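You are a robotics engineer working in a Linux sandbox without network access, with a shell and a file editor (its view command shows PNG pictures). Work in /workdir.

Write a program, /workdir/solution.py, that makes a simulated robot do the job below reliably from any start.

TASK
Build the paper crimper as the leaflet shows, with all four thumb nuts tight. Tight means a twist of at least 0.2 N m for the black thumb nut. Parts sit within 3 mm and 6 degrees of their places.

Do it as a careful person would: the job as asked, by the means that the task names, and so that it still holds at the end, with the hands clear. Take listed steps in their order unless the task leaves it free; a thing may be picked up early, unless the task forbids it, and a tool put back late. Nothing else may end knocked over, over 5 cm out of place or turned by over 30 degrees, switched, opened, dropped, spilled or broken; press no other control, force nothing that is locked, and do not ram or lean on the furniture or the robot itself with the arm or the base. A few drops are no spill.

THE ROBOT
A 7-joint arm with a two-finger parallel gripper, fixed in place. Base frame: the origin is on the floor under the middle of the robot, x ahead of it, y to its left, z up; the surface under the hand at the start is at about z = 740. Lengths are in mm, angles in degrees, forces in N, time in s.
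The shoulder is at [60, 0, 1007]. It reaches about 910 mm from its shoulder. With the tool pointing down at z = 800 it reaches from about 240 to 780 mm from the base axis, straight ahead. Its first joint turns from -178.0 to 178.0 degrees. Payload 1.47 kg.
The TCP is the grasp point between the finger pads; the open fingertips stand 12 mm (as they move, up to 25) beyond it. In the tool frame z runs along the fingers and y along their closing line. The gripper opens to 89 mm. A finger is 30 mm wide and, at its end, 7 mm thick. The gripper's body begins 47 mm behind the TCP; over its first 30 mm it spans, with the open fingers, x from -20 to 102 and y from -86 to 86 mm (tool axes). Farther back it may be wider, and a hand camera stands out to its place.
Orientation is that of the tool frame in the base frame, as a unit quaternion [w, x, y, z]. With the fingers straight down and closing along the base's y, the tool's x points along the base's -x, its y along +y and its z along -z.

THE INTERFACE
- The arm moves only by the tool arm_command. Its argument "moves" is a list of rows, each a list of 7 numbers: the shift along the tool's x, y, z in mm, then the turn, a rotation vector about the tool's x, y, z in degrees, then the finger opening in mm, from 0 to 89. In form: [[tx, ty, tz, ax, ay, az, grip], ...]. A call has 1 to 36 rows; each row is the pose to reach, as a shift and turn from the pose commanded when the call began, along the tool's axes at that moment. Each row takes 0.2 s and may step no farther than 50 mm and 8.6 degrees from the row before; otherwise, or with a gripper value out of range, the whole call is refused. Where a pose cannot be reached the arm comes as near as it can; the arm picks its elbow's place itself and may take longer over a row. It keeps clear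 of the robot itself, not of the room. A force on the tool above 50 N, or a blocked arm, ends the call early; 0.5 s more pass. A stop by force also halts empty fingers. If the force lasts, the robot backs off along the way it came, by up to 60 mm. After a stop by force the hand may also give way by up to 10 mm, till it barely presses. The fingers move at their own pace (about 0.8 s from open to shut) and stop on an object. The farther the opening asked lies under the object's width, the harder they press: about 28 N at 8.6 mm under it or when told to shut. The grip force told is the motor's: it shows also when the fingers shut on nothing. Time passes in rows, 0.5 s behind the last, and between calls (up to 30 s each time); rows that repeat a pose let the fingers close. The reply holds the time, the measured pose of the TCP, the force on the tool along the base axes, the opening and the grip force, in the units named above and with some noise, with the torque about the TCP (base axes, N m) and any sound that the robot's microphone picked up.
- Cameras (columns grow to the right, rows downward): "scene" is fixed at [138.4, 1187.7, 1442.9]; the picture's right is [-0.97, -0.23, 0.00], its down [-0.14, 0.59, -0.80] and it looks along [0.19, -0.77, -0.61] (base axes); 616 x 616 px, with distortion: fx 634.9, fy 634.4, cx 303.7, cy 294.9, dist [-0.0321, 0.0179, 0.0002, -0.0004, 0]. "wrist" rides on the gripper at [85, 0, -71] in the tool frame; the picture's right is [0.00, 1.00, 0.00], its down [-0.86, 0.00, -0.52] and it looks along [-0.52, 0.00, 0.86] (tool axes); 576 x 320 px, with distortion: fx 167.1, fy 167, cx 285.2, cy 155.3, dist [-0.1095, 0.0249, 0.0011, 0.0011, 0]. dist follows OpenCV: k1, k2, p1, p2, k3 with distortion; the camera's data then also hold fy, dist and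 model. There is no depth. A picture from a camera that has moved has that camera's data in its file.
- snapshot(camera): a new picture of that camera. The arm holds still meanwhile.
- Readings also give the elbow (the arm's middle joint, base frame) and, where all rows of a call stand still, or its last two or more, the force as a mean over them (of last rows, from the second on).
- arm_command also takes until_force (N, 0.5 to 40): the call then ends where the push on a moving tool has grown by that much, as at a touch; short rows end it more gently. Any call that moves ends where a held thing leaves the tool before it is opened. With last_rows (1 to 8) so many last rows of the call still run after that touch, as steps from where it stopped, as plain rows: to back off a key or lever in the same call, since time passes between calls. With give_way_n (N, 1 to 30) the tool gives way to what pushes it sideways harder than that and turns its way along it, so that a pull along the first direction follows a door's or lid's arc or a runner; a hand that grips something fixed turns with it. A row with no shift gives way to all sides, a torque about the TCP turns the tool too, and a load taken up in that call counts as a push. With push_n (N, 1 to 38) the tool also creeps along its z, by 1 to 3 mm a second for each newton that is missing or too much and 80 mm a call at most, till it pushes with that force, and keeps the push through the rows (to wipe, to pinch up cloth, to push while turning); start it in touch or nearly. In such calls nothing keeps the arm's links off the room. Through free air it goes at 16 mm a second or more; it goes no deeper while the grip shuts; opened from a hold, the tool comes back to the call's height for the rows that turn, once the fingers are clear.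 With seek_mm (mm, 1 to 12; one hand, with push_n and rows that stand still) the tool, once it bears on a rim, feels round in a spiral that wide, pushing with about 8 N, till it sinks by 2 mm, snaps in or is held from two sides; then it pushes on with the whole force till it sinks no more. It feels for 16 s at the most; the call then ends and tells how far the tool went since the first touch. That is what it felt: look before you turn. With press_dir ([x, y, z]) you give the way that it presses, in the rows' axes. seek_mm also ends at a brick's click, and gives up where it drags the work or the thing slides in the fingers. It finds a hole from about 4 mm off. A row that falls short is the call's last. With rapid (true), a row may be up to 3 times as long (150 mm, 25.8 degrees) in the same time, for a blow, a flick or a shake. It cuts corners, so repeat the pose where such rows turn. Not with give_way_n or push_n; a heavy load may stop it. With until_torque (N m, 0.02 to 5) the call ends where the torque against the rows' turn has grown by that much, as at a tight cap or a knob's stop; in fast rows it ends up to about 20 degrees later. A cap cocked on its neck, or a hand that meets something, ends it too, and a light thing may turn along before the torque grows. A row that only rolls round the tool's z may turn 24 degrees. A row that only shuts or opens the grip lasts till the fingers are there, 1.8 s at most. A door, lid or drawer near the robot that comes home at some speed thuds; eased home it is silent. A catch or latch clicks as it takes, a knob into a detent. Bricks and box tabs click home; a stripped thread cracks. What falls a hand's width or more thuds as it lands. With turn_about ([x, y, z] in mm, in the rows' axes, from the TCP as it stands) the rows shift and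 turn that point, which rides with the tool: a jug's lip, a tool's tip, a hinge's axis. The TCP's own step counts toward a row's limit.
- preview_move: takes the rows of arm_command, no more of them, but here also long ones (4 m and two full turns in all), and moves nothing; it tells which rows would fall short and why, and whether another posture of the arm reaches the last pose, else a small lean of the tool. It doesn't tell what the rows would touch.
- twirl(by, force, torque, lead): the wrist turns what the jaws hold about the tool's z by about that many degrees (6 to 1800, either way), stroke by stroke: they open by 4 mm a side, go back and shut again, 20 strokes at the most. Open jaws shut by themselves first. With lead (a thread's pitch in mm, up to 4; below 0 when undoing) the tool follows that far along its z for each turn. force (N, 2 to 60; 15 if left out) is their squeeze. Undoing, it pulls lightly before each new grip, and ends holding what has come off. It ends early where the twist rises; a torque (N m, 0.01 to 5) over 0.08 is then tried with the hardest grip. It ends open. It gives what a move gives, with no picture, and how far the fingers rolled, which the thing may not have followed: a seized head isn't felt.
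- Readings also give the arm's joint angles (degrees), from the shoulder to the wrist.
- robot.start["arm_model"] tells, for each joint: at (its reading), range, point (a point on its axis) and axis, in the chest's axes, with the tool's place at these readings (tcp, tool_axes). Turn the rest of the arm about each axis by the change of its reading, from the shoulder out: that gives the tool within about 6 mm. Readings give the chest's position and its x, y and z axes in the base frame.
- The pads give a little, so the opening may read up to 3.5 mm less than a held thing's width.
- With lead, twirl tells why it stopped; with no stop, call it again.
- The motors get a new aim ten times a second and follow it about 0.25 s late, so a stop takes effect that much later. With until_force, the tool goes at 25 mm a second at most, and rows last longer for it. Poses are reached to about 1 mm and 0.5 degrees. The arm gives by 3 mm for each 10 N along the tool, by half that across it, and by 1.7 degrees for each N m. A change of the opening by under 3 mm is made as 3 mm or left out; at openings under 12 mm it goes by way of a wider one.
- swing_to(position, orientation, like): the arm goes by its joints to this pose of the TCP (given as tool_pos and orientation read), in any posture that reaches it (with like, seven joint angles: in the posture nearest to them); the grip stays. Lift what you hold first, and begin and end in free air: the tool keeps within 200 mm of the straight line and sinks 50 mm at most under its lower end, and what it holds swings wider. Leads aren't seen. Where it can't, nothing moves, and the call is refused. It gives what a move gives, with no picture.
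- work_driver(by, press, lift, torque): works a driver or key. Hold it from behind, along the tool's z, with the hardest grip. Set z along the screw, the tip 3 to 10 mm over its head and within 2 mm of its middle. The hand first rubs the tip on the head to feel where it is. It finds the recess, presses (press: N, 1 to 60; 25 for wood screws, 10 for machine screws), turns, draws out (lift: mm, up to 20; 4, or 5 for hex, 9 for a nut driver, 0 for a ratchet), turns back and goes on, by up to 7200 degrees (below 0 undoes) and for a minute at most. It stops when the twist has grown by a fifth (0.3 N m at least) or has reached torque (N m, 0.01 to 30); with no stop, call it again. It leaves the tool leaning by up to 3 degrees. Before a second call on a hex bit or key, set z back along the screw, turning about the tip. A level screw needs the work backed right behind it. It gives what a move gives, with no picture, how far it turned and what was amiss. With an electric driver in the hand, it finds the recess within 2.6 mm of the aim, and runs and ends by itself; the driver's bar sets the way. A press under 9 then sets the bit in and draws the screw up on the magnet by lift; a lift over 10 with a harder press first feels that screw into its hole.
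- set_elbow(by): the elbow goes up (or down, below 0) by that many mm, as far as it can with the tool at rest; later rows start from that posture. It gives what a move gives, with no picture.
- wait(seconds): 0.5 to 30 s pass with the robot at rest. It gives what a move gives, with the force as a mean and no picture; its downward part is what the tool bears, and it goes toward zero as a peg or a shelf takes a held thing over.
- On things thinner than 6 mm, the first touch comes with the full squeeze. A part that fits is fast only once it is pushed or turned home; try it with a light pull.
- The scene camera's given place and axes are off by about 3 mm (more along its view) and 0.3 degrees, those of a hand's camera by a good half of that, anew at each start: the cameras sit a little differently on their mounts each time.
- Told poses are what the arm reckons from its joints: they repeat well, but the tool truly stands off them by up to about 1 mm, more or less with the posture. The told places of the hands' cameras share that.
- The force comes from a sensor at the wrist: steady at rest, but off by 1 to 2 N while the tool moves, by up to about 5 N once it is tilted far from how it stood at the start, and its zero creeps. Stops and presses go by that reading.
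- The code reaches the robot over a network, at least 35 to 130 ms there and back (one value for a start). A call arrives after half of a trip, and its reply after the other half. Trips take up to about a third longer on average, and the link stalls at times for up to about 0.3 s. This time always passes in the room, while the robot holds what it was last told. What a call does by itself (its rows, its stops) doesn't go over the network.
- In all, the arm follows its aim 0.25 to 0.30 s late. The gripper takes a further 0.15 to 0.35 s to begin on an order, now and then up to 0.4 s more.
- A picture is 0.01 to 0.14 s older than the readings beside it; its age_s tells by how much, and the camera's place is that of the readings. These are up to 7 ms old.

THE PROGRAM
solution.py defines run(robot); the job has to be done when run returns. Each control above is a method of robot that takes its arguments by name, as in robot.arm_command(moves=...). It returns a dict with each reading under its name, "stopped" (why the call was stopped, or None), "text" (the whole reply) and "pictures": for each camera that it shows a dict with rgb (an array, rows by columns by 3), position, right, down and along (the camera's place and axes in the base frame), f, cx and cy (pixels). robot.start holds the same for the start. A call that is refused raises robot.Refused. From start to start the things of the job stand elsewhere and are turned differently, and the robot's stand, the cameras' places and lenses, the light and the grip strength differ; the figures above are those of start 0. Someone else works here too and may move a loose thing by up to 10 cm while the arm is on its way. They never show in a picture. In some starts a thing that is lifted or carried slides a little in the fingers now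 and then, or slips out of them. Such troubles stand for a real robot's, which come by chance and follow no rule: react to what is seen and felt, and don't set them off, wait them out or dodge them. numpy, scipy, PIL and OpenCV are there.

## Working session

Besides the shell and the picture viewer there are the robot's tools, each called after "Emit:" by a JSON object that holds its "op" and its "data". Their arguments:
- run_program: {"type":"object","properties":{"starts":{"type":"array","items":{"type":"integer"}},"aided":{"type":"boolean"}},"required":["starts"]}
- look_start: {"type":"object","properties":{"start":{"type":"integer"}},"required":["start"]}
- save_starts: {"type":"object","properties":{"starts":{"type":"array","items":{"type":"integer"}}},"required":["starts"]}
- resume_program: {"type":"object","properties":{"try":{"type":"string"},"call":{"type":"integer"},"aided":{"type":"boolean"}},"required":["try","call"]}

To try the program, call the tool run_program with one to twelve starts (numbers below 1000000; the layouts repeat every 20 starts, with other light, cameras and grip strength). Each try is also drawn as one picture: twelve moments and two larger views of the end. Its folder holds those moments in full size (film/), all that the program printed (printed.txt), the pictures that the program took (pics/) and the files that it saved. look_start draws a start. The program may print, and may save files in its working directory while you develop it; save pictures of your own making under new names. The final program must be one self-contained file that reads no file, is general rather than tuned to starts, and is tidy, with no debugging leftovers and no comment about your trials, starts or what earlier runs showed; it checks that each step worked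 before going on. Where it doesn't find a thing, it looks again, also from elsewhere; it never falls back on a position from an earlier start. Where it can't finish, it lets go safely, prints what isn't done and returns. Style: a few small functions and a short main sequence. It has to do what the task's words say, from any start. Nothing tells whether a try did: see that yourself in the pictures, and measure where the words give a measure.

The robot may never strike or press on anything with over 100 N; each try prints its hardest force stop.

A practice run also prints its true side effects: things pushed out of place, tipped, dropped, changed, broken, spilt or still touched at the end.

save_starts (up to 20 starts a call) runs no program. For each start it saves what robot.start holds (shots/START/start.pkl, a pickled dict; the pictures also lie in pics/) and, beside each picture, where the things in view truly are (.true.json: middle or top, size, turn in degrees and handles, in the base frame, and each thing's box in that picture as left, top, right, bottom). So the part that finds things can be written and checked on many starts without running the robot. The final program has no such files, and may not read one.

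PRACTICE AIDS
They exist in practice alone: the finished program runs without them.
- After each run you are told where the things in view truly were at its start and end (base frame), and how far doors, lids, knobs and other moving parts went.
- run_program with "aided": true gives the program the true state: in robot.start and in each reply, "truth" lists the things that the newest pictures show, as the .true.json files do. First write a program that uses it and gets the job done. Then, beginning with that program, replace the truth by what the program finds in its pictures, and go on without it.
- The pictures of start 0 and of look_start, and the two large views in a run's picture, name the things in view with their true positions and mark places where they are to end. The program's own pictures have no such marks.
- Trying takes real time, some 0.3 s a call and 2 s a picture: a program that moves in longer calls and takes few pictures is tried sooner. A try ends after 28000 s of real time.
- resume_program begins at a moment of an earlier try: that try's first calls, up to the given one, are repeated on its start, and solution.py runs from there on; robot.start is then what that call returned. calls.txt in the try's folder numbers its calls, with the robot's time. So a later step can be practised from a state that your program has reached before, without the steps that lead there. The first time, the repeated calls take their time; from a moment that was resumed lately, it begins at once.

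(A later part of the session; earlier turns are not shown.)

```bash
cd /workdir && cat mk.sh && wc -l src/*.py && cat src/g_job.py
```

```text
cd /workdir; cat src/[a-g]_*.py > solution.py; [ "$1" = final ] || cat src/z_debug.py >> solution.py; [ -n "$2" ] && cat $2 >> solution.py; python3 -c "import ast;ast.parse(open('solution.py').read())"
  156 src/a_geometry.py
  135 src/b_vision.py
  108 src/c_models.py
  126 src/d_arm.py
   85 src/e_find.py
  269 src/f_bench.py
  181 src/f_perch.py
  403 src/g_job.py
   28 src/x_drop.py
    8 src/x_exp.py
    3 src/x_fast.py
   11 src/x_resume.py
   23 src/x_tumble.py
   73 src/z_debug.py
 1609 total
# ---------------------------------------------------------------- picking up

OVER_RODS = TABLE + ROD_TOP + 15
BUILD, TURN, MOVE = range(3)
LEANS = (0, 10, -10, 20, -20, 30, -30, 40, 50)
NUT_ROLL = -70


@dataclass
class Grip:
    """The tool's pose in a part's frame, how awkward the grip is, what it is good for, and how the part lies if it is
    put down. The opening is that of the fingers on their way down, the quality that of the fit once it is held."""
    kind: Kind
    tool: np.ndarray
    width: float
    cost: float
    use: int
    lie: np.ndarray
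    opening: float = 89
    quality: float = 1.0


def height_of(kind, lie):
    return apply(lie, kind.shape.edges[:, :3])[:, 2].max()


def roller_grips(kind):
    """The grips on a roller; those off its middle or slanted along it only serve to move it."""
    width = kind.widths[1]
    for tip, side, lean in itertools.product((kind.tip, kind.tip / 2), (90, 270), (0, 18, -18, 36, -36, 54, -54)):
        for shift, slant in itertools.product((0, 35, -35), (0, 30)):
            tool = flat(0, 0, 0, side) @ pose((shift, 0, 0), (lean, 0, 0)) @ pose(turn=(0, -slant, 0))
            use = MOVE if shift or slant or abs(lean) > 40 else BUILD
            yield Grip(kind, tool @ pose((slant / 3, 0, fingertip(width) + tip)) @ DOWN, width,
                       abs(lean) + tip + slant + abs(shift), use, kind.lies[1])


def grips(kind, lie):
    """The grips on a part that lies so. The slanted last one turns a fallen part by a quarter as it is put down."""
    def uprightness(lie):
        return lie[2, 2] if OVER in kind.tumbles else abs(lie[2, 2])
    upright, top = uprightness(lie) > 0.5, height_of(kind, lie)
    widths, middle = ((None, 74), top - 11) if kind is BRIDGE and not upright else (kind.widths, top / 2)
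    tip = kind.tip if upright else max(3, middle - 6)
    low = max(3, tip - 10)
    ways = [(widths[side // 90 % 2], (lie @ flat(0, 0, 0, side))[:3, 1])
            for side in range(0, 360, 90 if kind.period else 15)]
    for width, closing in ways + [(round(height_of(kind, np.eye(4))), sign * lie[:3, 2]) for sign in (1, -1)]:
        if width is None or abs(closing[2]) > 0.1:
            continue
        across = flat(0, 0, 0, heading(closing) - 90)

        def tool(x, z, lean, corner):
            return inv(lie) @ across @ pose((x, 0, z), (0, -lean, 0)) @ pose((corner, 0, fingertip(width))) @ DOWN
        plain = upright and width == min(filter(None, widths))
        yield Grip(kind, tool(0, tip, 0, 0), width, 0, BUILD if plain else MOVE, lie)
        off = min(np.ptp(apply(inv(across) @ lie, kind.shape.edges[:, :3])[:, 0]) // 3, 22) * bool(kind.period)
        for lean, shift, corner in itertools.product(LEANS, {0, off, -off}, (12, 0, -9)):
            z = low + (15 - corner) * np.sin(np.radians(abs(lean)))
            if z < top - 3 and (shift or lean or corner):
                yield Grip(kind, tool(shift, z, lean, np.copysign(1, lean) * corner), width,
                           abs(lean) + 2 * abs(shift) + z, MOVE, lie)
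        turned = lying(kind.shape, across @ pose(turn=END) @ inv(across) @ lie)
        if uprightness(turned) > uprightness(lie) + 0.5 and height_of(kind, turned) < 60:
            yield Grip(kind, tool(2.4 - 0.7 * (middle - low), low, 55, 15), width, 55, TURN, turned)


def facing(T, grip):
    """Of the poses in which the held part looks the same as in T, the one that is easiest on the arm."""
    def effort(U):
        roll = wrist_roll(U @ grip.tool) - (NUT_ROLL if grip.kind is NUT else 0)
        return stretch(pose((0, 0, 100)) @ U @ grip.tool) > REACH, abs(roll)
    return min((T @ flat(0, 0, 0, yaw) for yaw in np.arange(0, 360, grip.kind.period or 15)), key=effort)


def over_table(gap, tool):
    """How high the hand's lowest point is over the table."""
    return apply(tool, hand(round(gap)).edges[:, :3])[:, 2].min() - TABLE


def is_clear(gap, tool, obstacles, room):
    """Whether the hand has this much room at the tool's pose and on the way down to it."""
    return all(separation(hand(round(gap)), pose((0, 0, up)) @ tool, *obstacle) > room
               for up in (0, 30) for obstacle in obstacles)


def choose_grip(bench, part):
    """The most useful grip that the arm reaches with room for the fingers."""
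    options = []
    for grip in roller_grips(part.kind) if part.kind in ROLLERS else grips(part.kind, part.lie):
        tool = part.pose @ grip.tool
        blocked = any(norm(twist(inv(T) @ tool)) < 20 for T in bench.blocked)
        if over_table(grip.width + 12, tool) > 0.5 and reachable(tool, 35) and not blocked:
            over_seat = pose((0, 0, 100)) @ facing(bench.base @ bench.seat, grip) @ grip.tool
            unsure = part.perched and OVER in part.kind.tumbles
            if grip.use == BUILD and (unsure or part.kind in ROLLERS and not reachable(over_seat)):
                grip.use = MOVE
            options.append(grip)
    options.sort(key=lambda g: (g.use, g.cost + g.width / 5, abs(wrist_roll(part.pose @ g.tool))))
    near = bench.obstacles(part.pose, but=part)
    for (room, slack), grip in itertools.product([(3, 12), (0, 12), (0, 6)], options):
        if is_clear(grip.width + slack, part.pose @ grip.tool, near, room):
            return replace(grip, opening=grip.width + slack)
    return None


def approach(arm, bench, part):
    """Brings the open fingers over the part; returns the part as seen from there and its grip, or None."""
    tool = None
    for _ in range(4):
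        grip = choose_grip(bench, part)
        bench.forget(part)
        if grip is None:
            return None
        if tool is not None and arm.grip == grip.opening and norm(twist(inv(tool) @ part.pose @ grip.tool)[3:]) < 20:
            return part, grip
        arm.grip, tool = grip.opening, part.pose @ grip.tool
        hover = within_reach(tool, tool[2, 3] + 45 + part.kind.shape.radius)
        arm.travel(hover, OVER_RODS + 30 if norm((hover - arm.pose)[:2, 3]) > 10 else 0)
        view = arm.look()
        again = [p for p in bench.scan(view) if p.kind is part.kind and norm((p.pose - part.pose)[:2, 3]) < 35]
        quality, part = (1, again[0]) if again else measure(view.behind(bench.assembly()), part)
        if quality < (0.55 if part.doubt else 0.35):
            return None
    return None


def pick(arm, bench, part):
    """Takes the part and lifts it; returns its grip as measured, or None."""
    found = approach(arm, bench, part)
    if not found:
        return None
    part, grip = found
    arm.move(pose((0, 0, 30)) @ part.pose @ grip.tool, 12, **{'until_force': 6} if part.perched else {})
    quality, part = measure(arm.look().behind(bench.assembly()), part)
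    tool = part.pose @ grip.tool
    if quality > (0.5 if part.doubt else 0.35):
        if arm.move(pose((0, 0, 24)) @ tool, 4) and arm.move(tool, 4, until_force=6):
            arm.set_grip(grip.width - 10)
            if abs(arm.gap - grip.width) < 3:
                offset = twist(inv(tool) @ arm.pose)
                grip.tool = grip.tool @ pose(offset[:3] * [1, 0, 1], offset[3:] * [0, 1, 0])
                grip.quality, T = held_fit(arm.look(), arm, grip, part.perched)
                grip.tool = inv(T) @ arm.pose
                arm.shift((0, 0, 35), 8)
                return grip
            arm.set_grip(grip.opening)
        else:
            bench.blocked.append(tool)
    bench.scan(look_round(arm))
    return None


def holding(arm, grip):
    return arm.gap > grip.width - 5 and arm.reply['grip_force'] > 8


def held_fit(view, arm, grip, loosely):
    """The quality of fit and the pose of the held part: right where the grip has it, or anywhere on the pads."""
    shape, T, pads = grip.kind.shape, arm.pose @ inv(grip.tool), arm.pose @ pose((0, 0, 20))
    if loosely:
        return locate(view, shape, T, (min(7, shape.radius / 5), 0.4, 5, 0.2, 10, 0.3), pads)
    return refine([view], shape, T, (1.5, 0.4, 0.15, 0.2, 2, 0.3), pads)


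def has_slid(view, arm, grip):
    """Measures anew how the part sits in the fingers; returns whether that has changed."""
    def pixels(T):
        now, before = (view.project(apply(U, grip.kind.shape.edges[:, :3])) for U in (T, arm.pose @ inv(grip.tool)))
        return norm(now - before, axis=1).mean()
    (quality, T), (other, U) = (held_fit(view, arm, grip, loosely) for loosely in (False, True))
    if quality < min(other, grip.quality) - 0.1 and other > 0.6 and pixels(U) > 2:
        T = U
    slid, grip.tool = pixels(T) > 2, inv(T) @ arm.pose
    view.blockers.append((grip.kind.shape, T))
    return slid


# ---------------------------------------------------------------- putting down

BESIDE = [*circle(0.8, 4)[[0, 2, 1, 3]], *circle(1.4, 8)[[0, 4, 1, 5, 3, 7, 2, 6]], *circle(0.6, 3), *circle(2.2, 8)]


def carry(arm, grip, target):
    """Carries the held part over the rods till the tool is at the target; returns whether it got there with it."""
    hanging = arm.pose[2, 3] - apply(arm.pose @ inv(grip.tool), grip.kind.shape.edges[:, :3])[:, 2].min()
    return holding(arm, grip) and arm.travel(target, OVER_RODS + 15 + hanging) and holding(arm, grip)


def release(arm, grip, rise):
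    arm.set_grip(grip.width + 9)
    arm.shift((0, 0, rise), 12)


def free_spot(bench, grip, tool):
    """The held part as it can be put down: in its rest, or where there is room to take it with a better grip."""
    if grip.kind in bench.rests and grip.kind not in bench.fallen and grip.use == BUILD:
        return Part(grip.kind, facing(bench.rests[grip.kind], grip), grip.kind.lies[0])
    room = np.min([shape.distance(apply(inv(T), bench.spots + (0, 0, 5))) for shape, T in bench.obstacles()], axis=0)
    merit = np.minimum(room, 90) + 200 * bench.bare - 0.05 * norm(bench.spots - tool[:3, 3], axis=1)
    for wanted, spot in itertools.product((TURN, MOVE), bench.spots[np.argsort(-merit)[:30]]):
        near = bench.obstacles(pose(spot))
        parts = [Part(grip.kind, flat(*spot, yaw) @ grip.lie, grip.lie) for yaw in range(0, 360, 30)]
        for part in sorted(parts, key=lambda p: abs(wrist_roll(p.pose @ grip.tool) - wrist_roll(tool))):
            there = part.pose @ grip.tool
            if (reachable(there, 60) and is_clear(grip.width + 9, there, near, 8) and
                    all(separation(grip.kind.shape, part.pose, *obstacle) > 20 for obstacle in near)):
                later = choose_grip(bench, part)
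                if later and later.use <= wanted:
                    return part
    raise Trouble(f'there is no room to set down the {grip.kind.name}')


def set_aside(arm, bench, grip):
    """Puts the held part down to take it anew; returns whether it was held till then."""
    def tool(height):
        T = part.pose @ grip.tool
        return pose((0, 0, height - min(over_table(grip.width, T), 0))) @ T
    part = free_spot(bench, grip, arm.pose)
    if not carry(arm, grip, tool(28)):
        if holding(arm, grip):
            raise Trouble(f'the way with the {grip.kind.name} is blocked')
        return False
    has_slid(arm.look(), arm, grip)
    arm.move(tool(15), 4, until_force=6)
    arm.move(tool(-6), 1.5, until_force=4)
    release(arm, grip, 50)
    if grip.kind in ROLLERS and part.lie is not grip.kind.lies[0]:
        bench.fallen.add(grip.kind)
    elif grip.use == BUILD or grip.kind not in bench.fallen:
        bench.loose.append(part)
    return True


def lower(arm, grip, levels, goal):
    """Lowers the tool through the levels till the part is under the goal; where it catches, it is tried nearby."""
    def level():
        return (arm.pose @ inv(grip.tool))[2, 3]
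    caught_at, start = np.inf, arm.aim
    while norm((arm.aim - start)[:2, 3]) < 4.5:
        arm.follow([pose((0, 0, z - arm.aim[2, 3])) @ arm.aim for z in levels if z < arm.aim[2, 3]], until_force=4)
        if goal < level() < caught_at - 2.5 and holding(arm, grip):
            has_slid(arm.look(), arm, grip)
            caught_at, above, offsets = level(), pose((0, 0, 2.5)) @ arm.aim, list(BESIDE)
        if level() <= goal or not holding(arm, grip):
            return holding(arm, grip)
        if len(offsets) < len(BESIDE) - 7 and level() < goal + 4.5 and grip.kind is not NUT:
            return True
        if not offsets:
            break
        arm.follow([above, above @ pose(offsets.pop(0))])
    return False


def clearance(kind, top):
    """The height over its seat from which a part is lowered; top is that of the rods."""
    return 100 if kind is FEED else top + (22 if kind in ROLLERS else 12)


def descent(kind, top, stop):
    """The heights through which a part is lowered, in short steps where it enters and where it lands."""
    entry = 9 if kind is FEED else 7 if kind in ROLLERS else top
    return np.r_[clearance(kind, top):entry + 6:-4, entry + 4:max(entry - 17, 4):-1.5,
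                 entry - 17:stop + 4:-4, stop + 4:(stop or -2.5) - 0.1:-1]


def line_up(arm, bench, grip, tool):
    """Brings the part to the pose tool(), following the base; returns whether it still sits well in the fingers."""
    for _ in range(3):
        if not carry(arm, grip, tool()):
            return False
        view = arm.look()
        if has_slid(view, arm, grip):
            return False
        if not base_has_moved(view, bench):
            break
    return True


def insert(arm, bench, grip):
    """Lowers the held part over its rods, pins or bearings; returns whether it is then seen in its seat.
    Where the gripper's body would meet the rods first, the part slides down the last piece by itself."""
    kind, top = grip.kind, ROD_TOP - bench.seat[2, 3]
    seat, clear = inv(bench.base) @ facing(bench.base @ bench.seat, grip), clearance(kind, top)

    def tool(height=clear):
        return pose((0, 0, height)) @ bench.base @ seat @ grip.tool @ pose(arm.bias)
    if not line_up(arm, bench, grip, tool):
        return False
    arm.move(tool(clear - 6), 3)
    home, floor = tool(0)[2, 3], (bench.base @ seat)[2, 3]
    stop = max(0, TABLE + ROD_TOP - 44 - home) if kind in (BLACK, WHITE) else 0
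    if lower(arm, grip, home + descent(kind, top, stop), floor + (7 if kind is NUT else stop + 2)):
        arm.bias = np.clip(arm.bias + 0.4 * (inv(tool(0)) @ arm.aim)[:3, 3] * [1, 1, 0], -1.5, 1.5)
        if kind is NUT:
            screw(arm, tool(0)[2, 3])
    elif holding(arm, grip):
        arm.shift((0, 0, home + clear - arm.aim[2, 3]), 4, until_force=20)
        return False
    release(arm, grip, max(TABLE + ROD_TOP + 35 - arm.pose[2, 3], 25))
    return is_seated(arm, bench, Part(kind, seat))


def is_seated(arm, bench, part):
    """Whether the part is seen in its seat, from here or from farther back; if so, it is noted as built."""
    for _ in range(2):
        view, seat = arm.look().behind(bench.assembly()), bench.base @ part.pose
        quality, T = locate(view, part.kind.shape, seat, (0.55, 0.55, 3, 0.3, 0.3, 0.4))
        if quality > 0.4 and abs((T - seat)[2, 3]) < 5:
            bench.built.append(part)
            return True
        arm.move(arm.aim @ pose((-35, 0, -15)), 12)
        base_has_moved(arm.look(), bench)
    return False


# ---------------------------------------------------------------- the nuts

PITCH = 1.0
NUT_TORQUE = 0.35


def screw(arm, home):
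    """Turns the nut between the fingers down till it is tight; home is the tool's level then."""
    start = arm.aim
    for _ in range(8):
        arm.take(arm.robot.twirl(by=900, force=15, torque=NUT_TORQUE, lead=PITCH))
        arm.grip = 36
        if arm.reply['stopped']:
            return
        start = pose((0, 0, max(home - start[2, 3], -PITCH * arm.reply['fingers rolled'] / 360))) @ start
        arm.move(start)
    raise Trouble('a thumb nut did not get tight')


def check_nuts(arm, bench):
    """Draws each nut up once more, in case it eased while its neighbours were done up."""
    grip = next(grips(NUT, np.eye(4)))
    for nut in (p for p in bench.built if p.kind is NUT):
        tool = facing(bench.base @ nut.pose, grip) @ grip.tool
        if not (arm.travel(pose((0, 0, 25)) @ tool, 0) and arm.move(tool, 4, until_force=6)):
            raise Trouble('a thumb nut cannot be reached')
        screw(arm, tool[2, 3])
        release(arm, grip, 30)


# ---------------------------------------------------------------- the job

def fetch(arm, bench, part):
    """Takes the part and builds it in, or sets it down for a better grip; notes if it gets lost on the way."""
    grip = pick(arm, bench, part)
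    if grip is None:
        bench.misses.append(part.pose[:2, 3])
    elif grip.use != BUILD or not insert(arm, bench, grip):
        if not (holding(arm, grip) and set_aside(arm, bench, grip)):
            bench.fallen.add(part.kind)
        elif grip.use == BUILD:
            measure_base(arm, bench)


def build(arm, bench, kind):
    """Builds in a part of this kind, looking for it anew whenever it is not where it was."""
    step, in_vain = len(bench.built), 0
    for attempt in range(1, 16):
        if kind in bench.fallen and bench.lacks(kind):
            in_vain += not recover(arm, bench, kind, attempt)
        elif bench.likeliest(kind, arm.pose[:3, 3]) is None:
            scan_table(arm, bench, attempt)
        part = bench.likeliest(kind, arm.pose[:3, 3])
        if part and len(bench.built) == step:
            fetch(arm, bench, part)
        if len(bench.built) > step:
            return
        if in_vain == 6:
            raise Trouble(f'a {kind.name} was not found')
        if attempt == 4:
            bench.fallen.add(kind)
    raise Trouble(f'a {kind.name} could not be built in')


def withdraw(arm):
    """Sets down whatever is still held and lifts the hand clear."""
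    if arm.reply['grip_force'] > 8:
        arm.shift((0, 0, TABLE + 15 - arm.aim[2, 3]), 4, until_force=4)
        arm.set_grip(min(arm.gap + 9, 89))
    arm.shift((0, 0, max(TABLE + 240 - arm.aim[2, 3], 0)), 15)


def run(robot):
    arm = Arm(robot)
    to_do = [kind.name for kind, _ in STEPS] + ['last check of the nuts']
    try:
        base, views = calibrate(arm, find_base(arm))
        bench = Bench(base, find_leaflet(base, views))
        scan_table(arm, bench, 0)
        for kind, _ in STEPS:
            build(arm, bench, kind)
            to_do.pop(0)
        check_nuts(arm, bench)
        print('The crimper is built and its nuts are tight.')
    except (Trouble, robot.Refused) as trouble:
        print(f'Stopped: {trouble}. Not done: {", ".join(to_do)}.')
    withdraw(arm)
```

```bash
cd /workdir && cat src/d_arm.py src/f_bench.py
```

```text
# ---------------------------------------------------------------- the arm

REACH = 643.0


class Arm:
    """Moves the tool to poses in the base frame and takes calibrated pictures. The aim is the pose last asked for,
    and the bias is how far beside their reckoned seats the parts have gone in so far, in the tool's frame."""

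    def __init__(self, robot):
        self.robot, self.mount, self.grip, self.bias = robot, MOUNT, 89.0, np.array([-0.7, 0, 0])
        self.take(robot.start)

    def take(self, reply, aim=None):
        """Notes a reply. The joints move in small steps, so the aim is only drawn part way to the measured pose."""
        w, x, y, z = reply['orientation']
        self.reply, self.gap = reply, reply['finger_gap']
        self.pose = pose(reply['tool_pos'], Rotation.from_quat([x, y, z, w]).as_rotvec(degrees=True))
        self.aim = self.pose
        if aim is not None:
            if reply['stopped']:
                aim = pose((0, 0, self.pose[2, 3] - aim[2, 3])) @ aim
            off = twist(inv(aim) @ self.pose)
            if norm(off[:3]) < 2.5 and norm(off[3:]) < 1:
                self.aim = aim @ pose(*np.split(off * (0.2 if norm(reply['force']) < 3.5 else 0), 2))
        return reply['stopped']

    def follow(self, path, **options):
        """Goes through the poses, one for each row; returns whether it got to the last."""
        for poses in (path[k:k + 36] for k in range(0, len(path), 36)):
            rows = [[*map(float, twist(inv(self.aim) @ T)), float(self.grip)] for T in poses]
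            if self.take(self.robot.arm_command(moves=rows, **options), poses[-1]) or not self.is_at(poses[-1]):
                return False
        return True

    def is_at(self, T, within=4):
        off = twist(inv(T) @ self.pose)
        return norm(off[:3]) < within and norm(off[3:]) < within / 2

    def move(self, target, step=30, **options):
        return self.follow(line(self.aim, target, step), **options)

    def shift(self, by, step=30, **options):
        return self.move(pose(by) @ self.aim, step, **options)

    def travel(self, target, height):
        """Goes up to a height, across, and down to the target; returns whether it got there."""
        for _ in range(3):
            start, end = [within_reach(T, max(height, T[2, 3])) for T in (self.aim, target)]
            path = line(self.aim, start, 25)
            for T in line(start, end, 40):
                path += line(path[-1], within_reach(T, T[2, 3]), 48)
            self.follow(path)
            if self.reply['stopped']:
                break
            self.raise_elbow()
            if self.is_at(end, 30):
                return self.move(target, 20)
        return False

    def raise_elbow(self):
        """Brings the elbow back over the line from shoulder to hand, from which it drifts, and the wrist with it."""
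        joints = list(self.reply['joint angles'])
        if abs(joints[2]) > 20 or abs(joints[4]) > 110:
            joints[0], joints[2], joints[4:] = heading(self.aim[:3, 3] - SHOULDER), 0, (0, 60, -wrist_roll(self.aim))
            x, y, z, w = Rotation.from_matrix(self.aim[:3, :3]).as_quat().tolist()
            with contextlib.suppress(self.robot.Refused):
                reply = self.robot.swing_to(position=self.aim[:3, 3].tolist(), orientation=[w, x, y, z], like=joints)
                self.take(reply, self.aim)

        self.grip = opening
        self.follow([self.aim] * 2)

    def look(self):
        picture = self.robot.snapshot(camera='wrist')['pictures']['wrist']
        self.pose = camera_pose(picture) @ inv(MOUNT)
        return View(picture, self.pose @ self.mount, [(hand(round(self.gap), 1.2, whole=False), self.pose)])


def camera_pose(picture):
    axes = Rotation.from_matrix(np.array([picture['right'], picture['down'], picture['along']]).T)
    return pose(picture['position'], axes.as_rotvec(degrees=True))


def wrist_roll(T):
    """The hand camera's heading from the arm's own, which is nearly the last joint's angle."""
    return wrap(heading(T[:3, 0]) - heading(T[:3, 3] - SHOULDER))


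def stretch(T):
    """How far the wrist stands from the shoulder."""
    flange = T[:3, 3] - 247 * T[:3, 2] - SHOULDER
    along = flange @ T[:3, 2]
    return np.hypot(along, norm(flange - along * T[:3, 2]) - 76)


def reachable(T, rise=0):
    """Whether the arm reaches the pose, and also one that much higher."""
    return all(160 < stretch(pose((0, 0, z)) @ T) < REACH for z in (0, rise)) and abs(wrist_roll(T)) < 150


def within_reach(T, height):
    """The pose at this height, drawn in or pushed out till the arm reaches it with ease."""
    T = pose((0, 0, height - T[2, 3])) @ T
    outward = unit((T[:3, 3] - SHOULDER) * [1, 1, 0])
    while stretch(T) > REACH - 3 and norm((T[:3, 3] - SHOULDER)[:2]) > 400:
        T = pose(-4 * outward) @ T
    while norm((T[:3, 3] - 247 * T[:3, 2] - SHOULDER)[:2]) < 230:
        T = pose(4 * outward) @ T
    return T


def line(start, end, step):
    """Poses from start to end on a straight line, rolling the way that the wrist allows."""
    turn = wrist_roll(end) - wrist_roll(start) + wrap(heading(end[:3, 3] - SHOULDER) - heading(start[:3, 3] - SHOULDER))
    rest = twist(inv(flat(0, 0, 0, turn) @ start) @ end)[3:]
    shift = end[:3, 3] - start[:3, 3]
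    n = int(max(1, np.ceil(norm(shift) / step), np.ceil(abs(turn) / 8 + norm(rest) / min(8, step / 2))))
    path = []
    for s in np.arange(1, n + 1) / n:
        path.append(flat(0, 0, 0, s * turn) @ start @ pose(turn=s * rest))
        path[-1][:3, 3] = start[:3, 3] + s * shift
    return path


# ---------------------------------------------------------------- what is known of the bench

NEAR = 300.0
UNSURE = 1000.0
HIGH = TABLE + 205


class Trouble(Exception):
    """A step cannot be done."""


@dataclass(eq=False)
class Part:
    """A part with its pose and the way it lies. The doubt grows with the distance that it was seen from, and is
    zero if it was seen from all sides. A perched part does not lie flat on the table."""
    kind: Kind
    pose: np.ndarray
    lie: np.ndarray = None
    doubt: float = NEAR
    perched: bool = False

    @property
    def flatness(self):
        """The cosine of the angle by which it is tipped out of its lie."""
        return self.pose[2, :3] @ self.lie[2, :3]


def separation(shape, T, other, U):
    """About the least distance between two shapes, up to 30; below zero where they overlap."""
    least = 30.0
    for a, b, there in ((shape, other, inv(U) @ T), (other, shape, inv(T) @ U)):
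        points = apply(there, a.faces[:, :3])
        least = b.distance(points[norm(points, axis=1) < b.radius + 30]).min(initial=least)
    return least


def overlap(a, b):
    """Whether two loose parts would take up the same piece of the table."""
    shares = []
    for one, other in ((a, b), (b, a)):
        points = apply(one.pose, one.kind.shape.faces[::5, :3])
        points[:, 2] = (other.pose @ other.kind.shape.middle)[2, 3]
        shares.append((other.kind.shape.distance(apply(inv(other.pose), points)) < 0.5).mean())
    return max(shares) > 0.12


def in_line(eye, a, b):
    """Whether the line of sight over the top of part b goes through part a."""
    points = apply(b.pose, b.kind.shape.faces[:, :3])
    beyond = 2 * points[points[:, 2] > points[:, 2].max() - 1].mean(0, keepdims=True) - eye
    return a.kind.shape.hides(apply(inv(a.pose), beyond), apply(inv(a.pose), eye))[0]


def measure(view, part):
    """The quality of fit and the part as this view shows it."""
    if part.perched:
        quality, T = refine([view], part.kind.shape, part.pose, (1, 1, 1, 1.5, 1.5, 1.5), part.pose)
    else:
        quality, T = locate(view, part.kind.shape, part.pose, ON_TABLE, part.pose @ inv(part.lie))
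    return quality, replace(part, pose=T, doubt=part.doubt and max(norm(T[:3, 3] - view.eye), NEAR))


def sightings(view, masks, kind, area):
    """The parts of a kind that the view shows upright on the table, the best fitting first."""
    shape, lie, found = kind.shape, kind.lies[0], []
    tops = shape.faces[shape.faces[:, 5] > 0.5, :3] * [1.2, 1.1, 1]
    for score, T in candidates(view, masks, kind, area):
        round_it = view.project(apply(T @ inv(lie), circle(shape.radius + 12, 24)))
        if (score > (0.66 if kind in ROLLERS else 0.78) and view.sees(apply(T, tops)).mean() > 0.92 and
                sample(masks['table'], round_it[None]).mean() > 0.35):
            quality, part = measure(view, Part(kind, T, lie))
            if quality > 0.5:
                found.append((quality, part))
            elif part.doubt > NEAR:
                found.append((quality, Part(kind, T, lie, part.doubt + UNSURE)))
    return [part for _, part in sorted(found, key=first, reverse=True)]


class Bench:
    """The base, the parts built onto it (in its frame), the loose things as last seen, the kinds of which a part
    fell, the places at which a pick failed, and the tool's poses that it could not get down to."""

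    def __init__(self, base, leaflet):
        self.base, self.table, self.leaflet = base, base, leaflet
        self.built, self.loose, self.rests, self.fallen = [], [], {}, set()
        self.misses, self.blocked = [], []
        spots = apply(base, np.mgrid[-150:101:25, -500:501:25, :1].reshape(3, -1).T)
        self.spots = spots[np.abs(norm((spots - SHOULDER)[:, :2], axis=1) - 520) < 140]
        self.bare = np.zeros(len(self.spots))

    @property
    def seat(self):
        """Where the next part belongs, in the base's frame."""
        return pose(STEPS[len(self.built)][1])

    def assembly(self):
        return [(BASE.shape, self.base)] + [(p.kind.shape, self.base @ p.pose) for p in self.built]

    def obstacles(self, near=None, but=None):
        loose = [(REST, T) for T in self.rests.values()] + [(p.kind.shape, p.pose) for p in self.loose if p is not but]
        return [(shape, T) for shape, T in self.assembly() + [(LEAFLET, self.leaflet)] + loose
                if near is None or norm((T - near)[:2, 3]) < shape.radius + 260]

    def in_area(self, view, points):
        """Which of the points lie over the table and are seen steeply enough."""
        x, y, _ = np.moveaxis(apply(inv(self.table), points), -1, 0)
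        steep = norm(points[..., :2] - view.eye[:2], axis=-1) < 1.5 * (view.eye[2] - TABLE)
        return steep & (x > -245) & (x < 400) & (np.abs(y) < 700) & (norm(points[..., :2], axis=-1) > 170)

    def scan(self, view):
        """Notes the bare table and the upright parts that the view shows, but none of a kind of which one fell."""
        view = view.behind(self.assembly() + [(LEAFLET, self.leaflet)])
        masks, seen = paint_masks(view, self.table), []
        patches = self.spots[:, None] + np.vstack([circle(20, 6), circle(45, 14)])
        self.bare = np.maximum(self.bare, sample(masks['table'], view.project(patches)).mean(1))

        def outranks(old, new):
            larger = old.kind.paint == new.kind.paint and KINDS.index(old.kind) < KINDS.index(new.kind)
            return old in seen or old.doubt < new.doubt or (larger and new.doubt > NEAR)
        for kind in (k for k in KINDS if self.needs(k) and k not in self.fallen):
            for part in sightings(view, masks, kind, functools.partial(self.in_area, view)):
                clash = [p for p in self.loose if overlap(p, part) or (p in seen and in_line(view.eye, p, part))]
                if not any(outranks(p, part) for p in clash):
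                    seen.append(part)
                    self.loose = [p for p in self.loose if p not in clash] + [part]
                    if kind in ROLLERS and part.doubt < UNSURE:
                        self.rests[kind] = part.pose
        return seen

    def note(self, part):
        """Notes a part that was found astray: as built if it fell right into its seat."""
        seats = [self.seat @ flat(0, 0, 0, yaw) for yaw in range(0, 360, part.kind.period or 5)]
        for seat in seats if part.kind is not NUT else []:
            off = twist(inv(self.base @ seat) @ part.pose)
            if norm(off[:3]) < 4 and norm(off[3:]) < 6:
                return self.built.append(Part(part.kind, seat))
        self.loose = [p for p in self.loose if not overlap(p, part)] + [part]

    def forget(self, part):
        self.loose = [p for p in self.loose if p is not part]

    def needs(self, kind):
        return sum(k is kind for k, _ in STEPS[len(self.built):])

    def lacks(self, kind):
        """Whether fewer loose parts of a kind are known than are still needed."""
        return sum(p.kind is kind and p.doubt < UNSURE for p in self.loose) < self.needs(kind)

    def likeliest(self, kind, spot):
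        """The loose part of a kind that fell, or else that is surest, was missed least often and lies nearest."""
        def cost(part):
            misses = sum(norm(part.pose[:2, 3] - miss) < 25 for miss in self.misses)
            return part.doubt > 0, (part.doubt > UNSURE) * 1500 + misses * 1000 + norm((part.pose[:3, 3] - spot)[:2])
        return min((p for p in self.loose if p.kind is kind), key=cost, default=None)


def find_base(arm):
    """The rough pose of the base, with its x pointing away from the robot."""
    for attempt in range(4):
        picture = arm.robot.snapshot(camera='scene')['pictures']['scene']
        for view in (View(picture, camera_pose(picture)), arm.look()):
            middle = view.eye + view.camera[:3, 2] * (TABLE - view.eye[2]) / view.camera[2, 2]
            masks = paint_masks(view, pose(middle))
            for score, T in candidates(view, masks, BASE, lambda p: np.abs(norm(p[..., :2], axis=-1) - 550) < 350):
                if score > 0.7:
                    return T if T[:2, 0] @ T[:2, 3] > 0 else T @ flat(0, 0, 0, 180)
        arm.travel(pose(SHOULDER * [1, 1, 0]) @ flat(0, 0, 0, 60 - 40 * attempt) @ flat(400, 0, 1030, 120) @ DOWN, 1030)
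    raise Trouble('the base was not found')


def orbit(arm, spot, outward, height):
    """Views of a spot from four sides."""
    arm.grip, views = 89, []
    for roll, higher in [(135, 40), (45, 0), (-45, 40), (-135, 0)]:
        tool = flat(*spot[:2], 0, heading(spot - SHOULDER) + roll) @ pose((outward, 0, 0)) @ DOWN
        arm.travel(within_reach(tool, TABLE + height + higher), 0 if views else HIGH)
        views.append(arm.look())
    return views


def calibrate(arm, base):
    """Fits the hand camera's mount to views of the base; returns the base's exact pose and the views."""
    views = orbit(arm, base[:3, 3], -25, 175)
    tools = [view.camera @ inv(MOUNT) for view in views]
    x, sigma = np.zeros(10), (20, 20, 0.1, 5, 2, 2, 2, 0.4, 0.4, 0.4)

    def placed(x):
        for view, tool in zip(views, tools):
            view.camera = tool @ MOUNT @ pose(x[4:7], x[7:])
        return base @ flat(*x[:4])
    for reach in (14, 8, 4, 2, 1.5):
        T = placed(x)
        matches = [match_edges(view, BASE.shape, T, reach) for view in views]
        x = solve(lambda x: edge_misfit(views, matches, placed(x)), x, sigma, reach / 3)
    if agreement(*edge_misfit(views, matches, placed(x))) < 0.3:
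        raise Trouble('the base could not be measured')
    arm.mount = MOUNT @ pose(x[4:7], x[7:])
    return placed(x), views


def find_leaflet(base, views):
    """The pose of the leaflet behind the base: bare table shows just outside its foot and sides, and none inside."""
    foot, sides = [(0, y, 8) for y in range(-200, 201, 20)], [(0, y, z) for y in (-203, 203) for z in range(15, 90, 10)]
    leaning = pose(turn=(0, 35, 0))
    inside = apply(leaning, foot + sides)
    outside = np.vstack([np.multiply(foot, (1, 1.07, 0)) - (9, 0, 0), apply(leaning, np.multiply(sides, (1, 1.07, 1)))])
    shifts = np.mgrid[120:270:3, -150:151:5, :1].reshape(3, -1).T
    tables, found = [paint_masks(view, base)['table'] for view in views], []
    for yaw in np.arange(-18, 19, 1.5):
        score = 0
        for sign, points in ((1, outside), (-1, inside)):
            points = apply(base, apply(flat(0, 0, 0, yaw), points) + shifts[:, None])
            score += sign * sum(sample(table, view.project(points)).mean(1) for view, table in zip(views, tables))
        found.append((score.max(), base @ flat(*shifts[score.argmax()], yaw)))
    return max(found, key=first)[1]


def survey(arm, bench, round_):
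    """Views of the table beside the base, from other places in each round."""
    for y in np.array([-380, -130, 130, 380]) + (0, 70, -70)[round_ % 3]:
        spot = apply(bench.table, (-60 + 30 * (round_ % 2), y, 0))
        side = heading(spot - SHOULDER)
        side += wrap(heading(bench.table[:3, 0]) - side, 180)
        for lean in (0, 30):
            arm.grip = 89
            arm.travel(within_reach(flat(*spot, side) @ pose(turn=(0, -lean, 0)) @ DOWN, TABLE + 240), HIGH)
            yield arm.look()


def scan_table(arm, bench, round_):
    for view in survey(arm, bench, round_):
        bench.scan(view)


def look_round(arm):
    """Lifts the empty hand and looks at what lies under it."""
    arm.shift((0, 0, 30), 10)
    arm.move(within_reach(arm.aim, max(HIGH, arm.aim[2, 3])), 20)
    arm.set_grip(89)
    return arm.look()


def base_has_moved(view, bench):
    """Looks whether the base still stands in its place, and notes the new one if not."""
    def fit(T, *sigmas):
        for sigma in sigmas:
            quality, T = locate(view.behind(bench.assembly()[1:]), BASE.shape, T, sigma)
        return quality, T
    quality, T = fit(bench.base, (2, 2, 0.01, 0.01, 0.01, 0.5))
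    if quality < 0.45:
        quality, T = fit(bench.base, (45, 45, 0.01, 0.01, 0.01, 12), ON_TABLE)
    shift = apply(T, circle(70, 8)) - apply(bench.base, circle(70, 8))
    moved = quality > 0.4 and norm(shift, axis=1).max() > 3.2
    if moved:
        bench.base = T
    return moved


def measure_base(arm, bench):
    """Measures the base's place anew from four sides; returns the views."""
    views = orbit(arm, bench.base[:3, 3], 10, HIGH - TABLE)
    base_has_moved(views[1], bench)
    behind_parts = [view.behind(bench.assembly()[1:]) for view in views]
    quality, T = refine(behind_parts, BASE.shape, bench.base, ON_TABLE, bench.base)
    if quality > 0.4:
        bench.base = T
    return views
```

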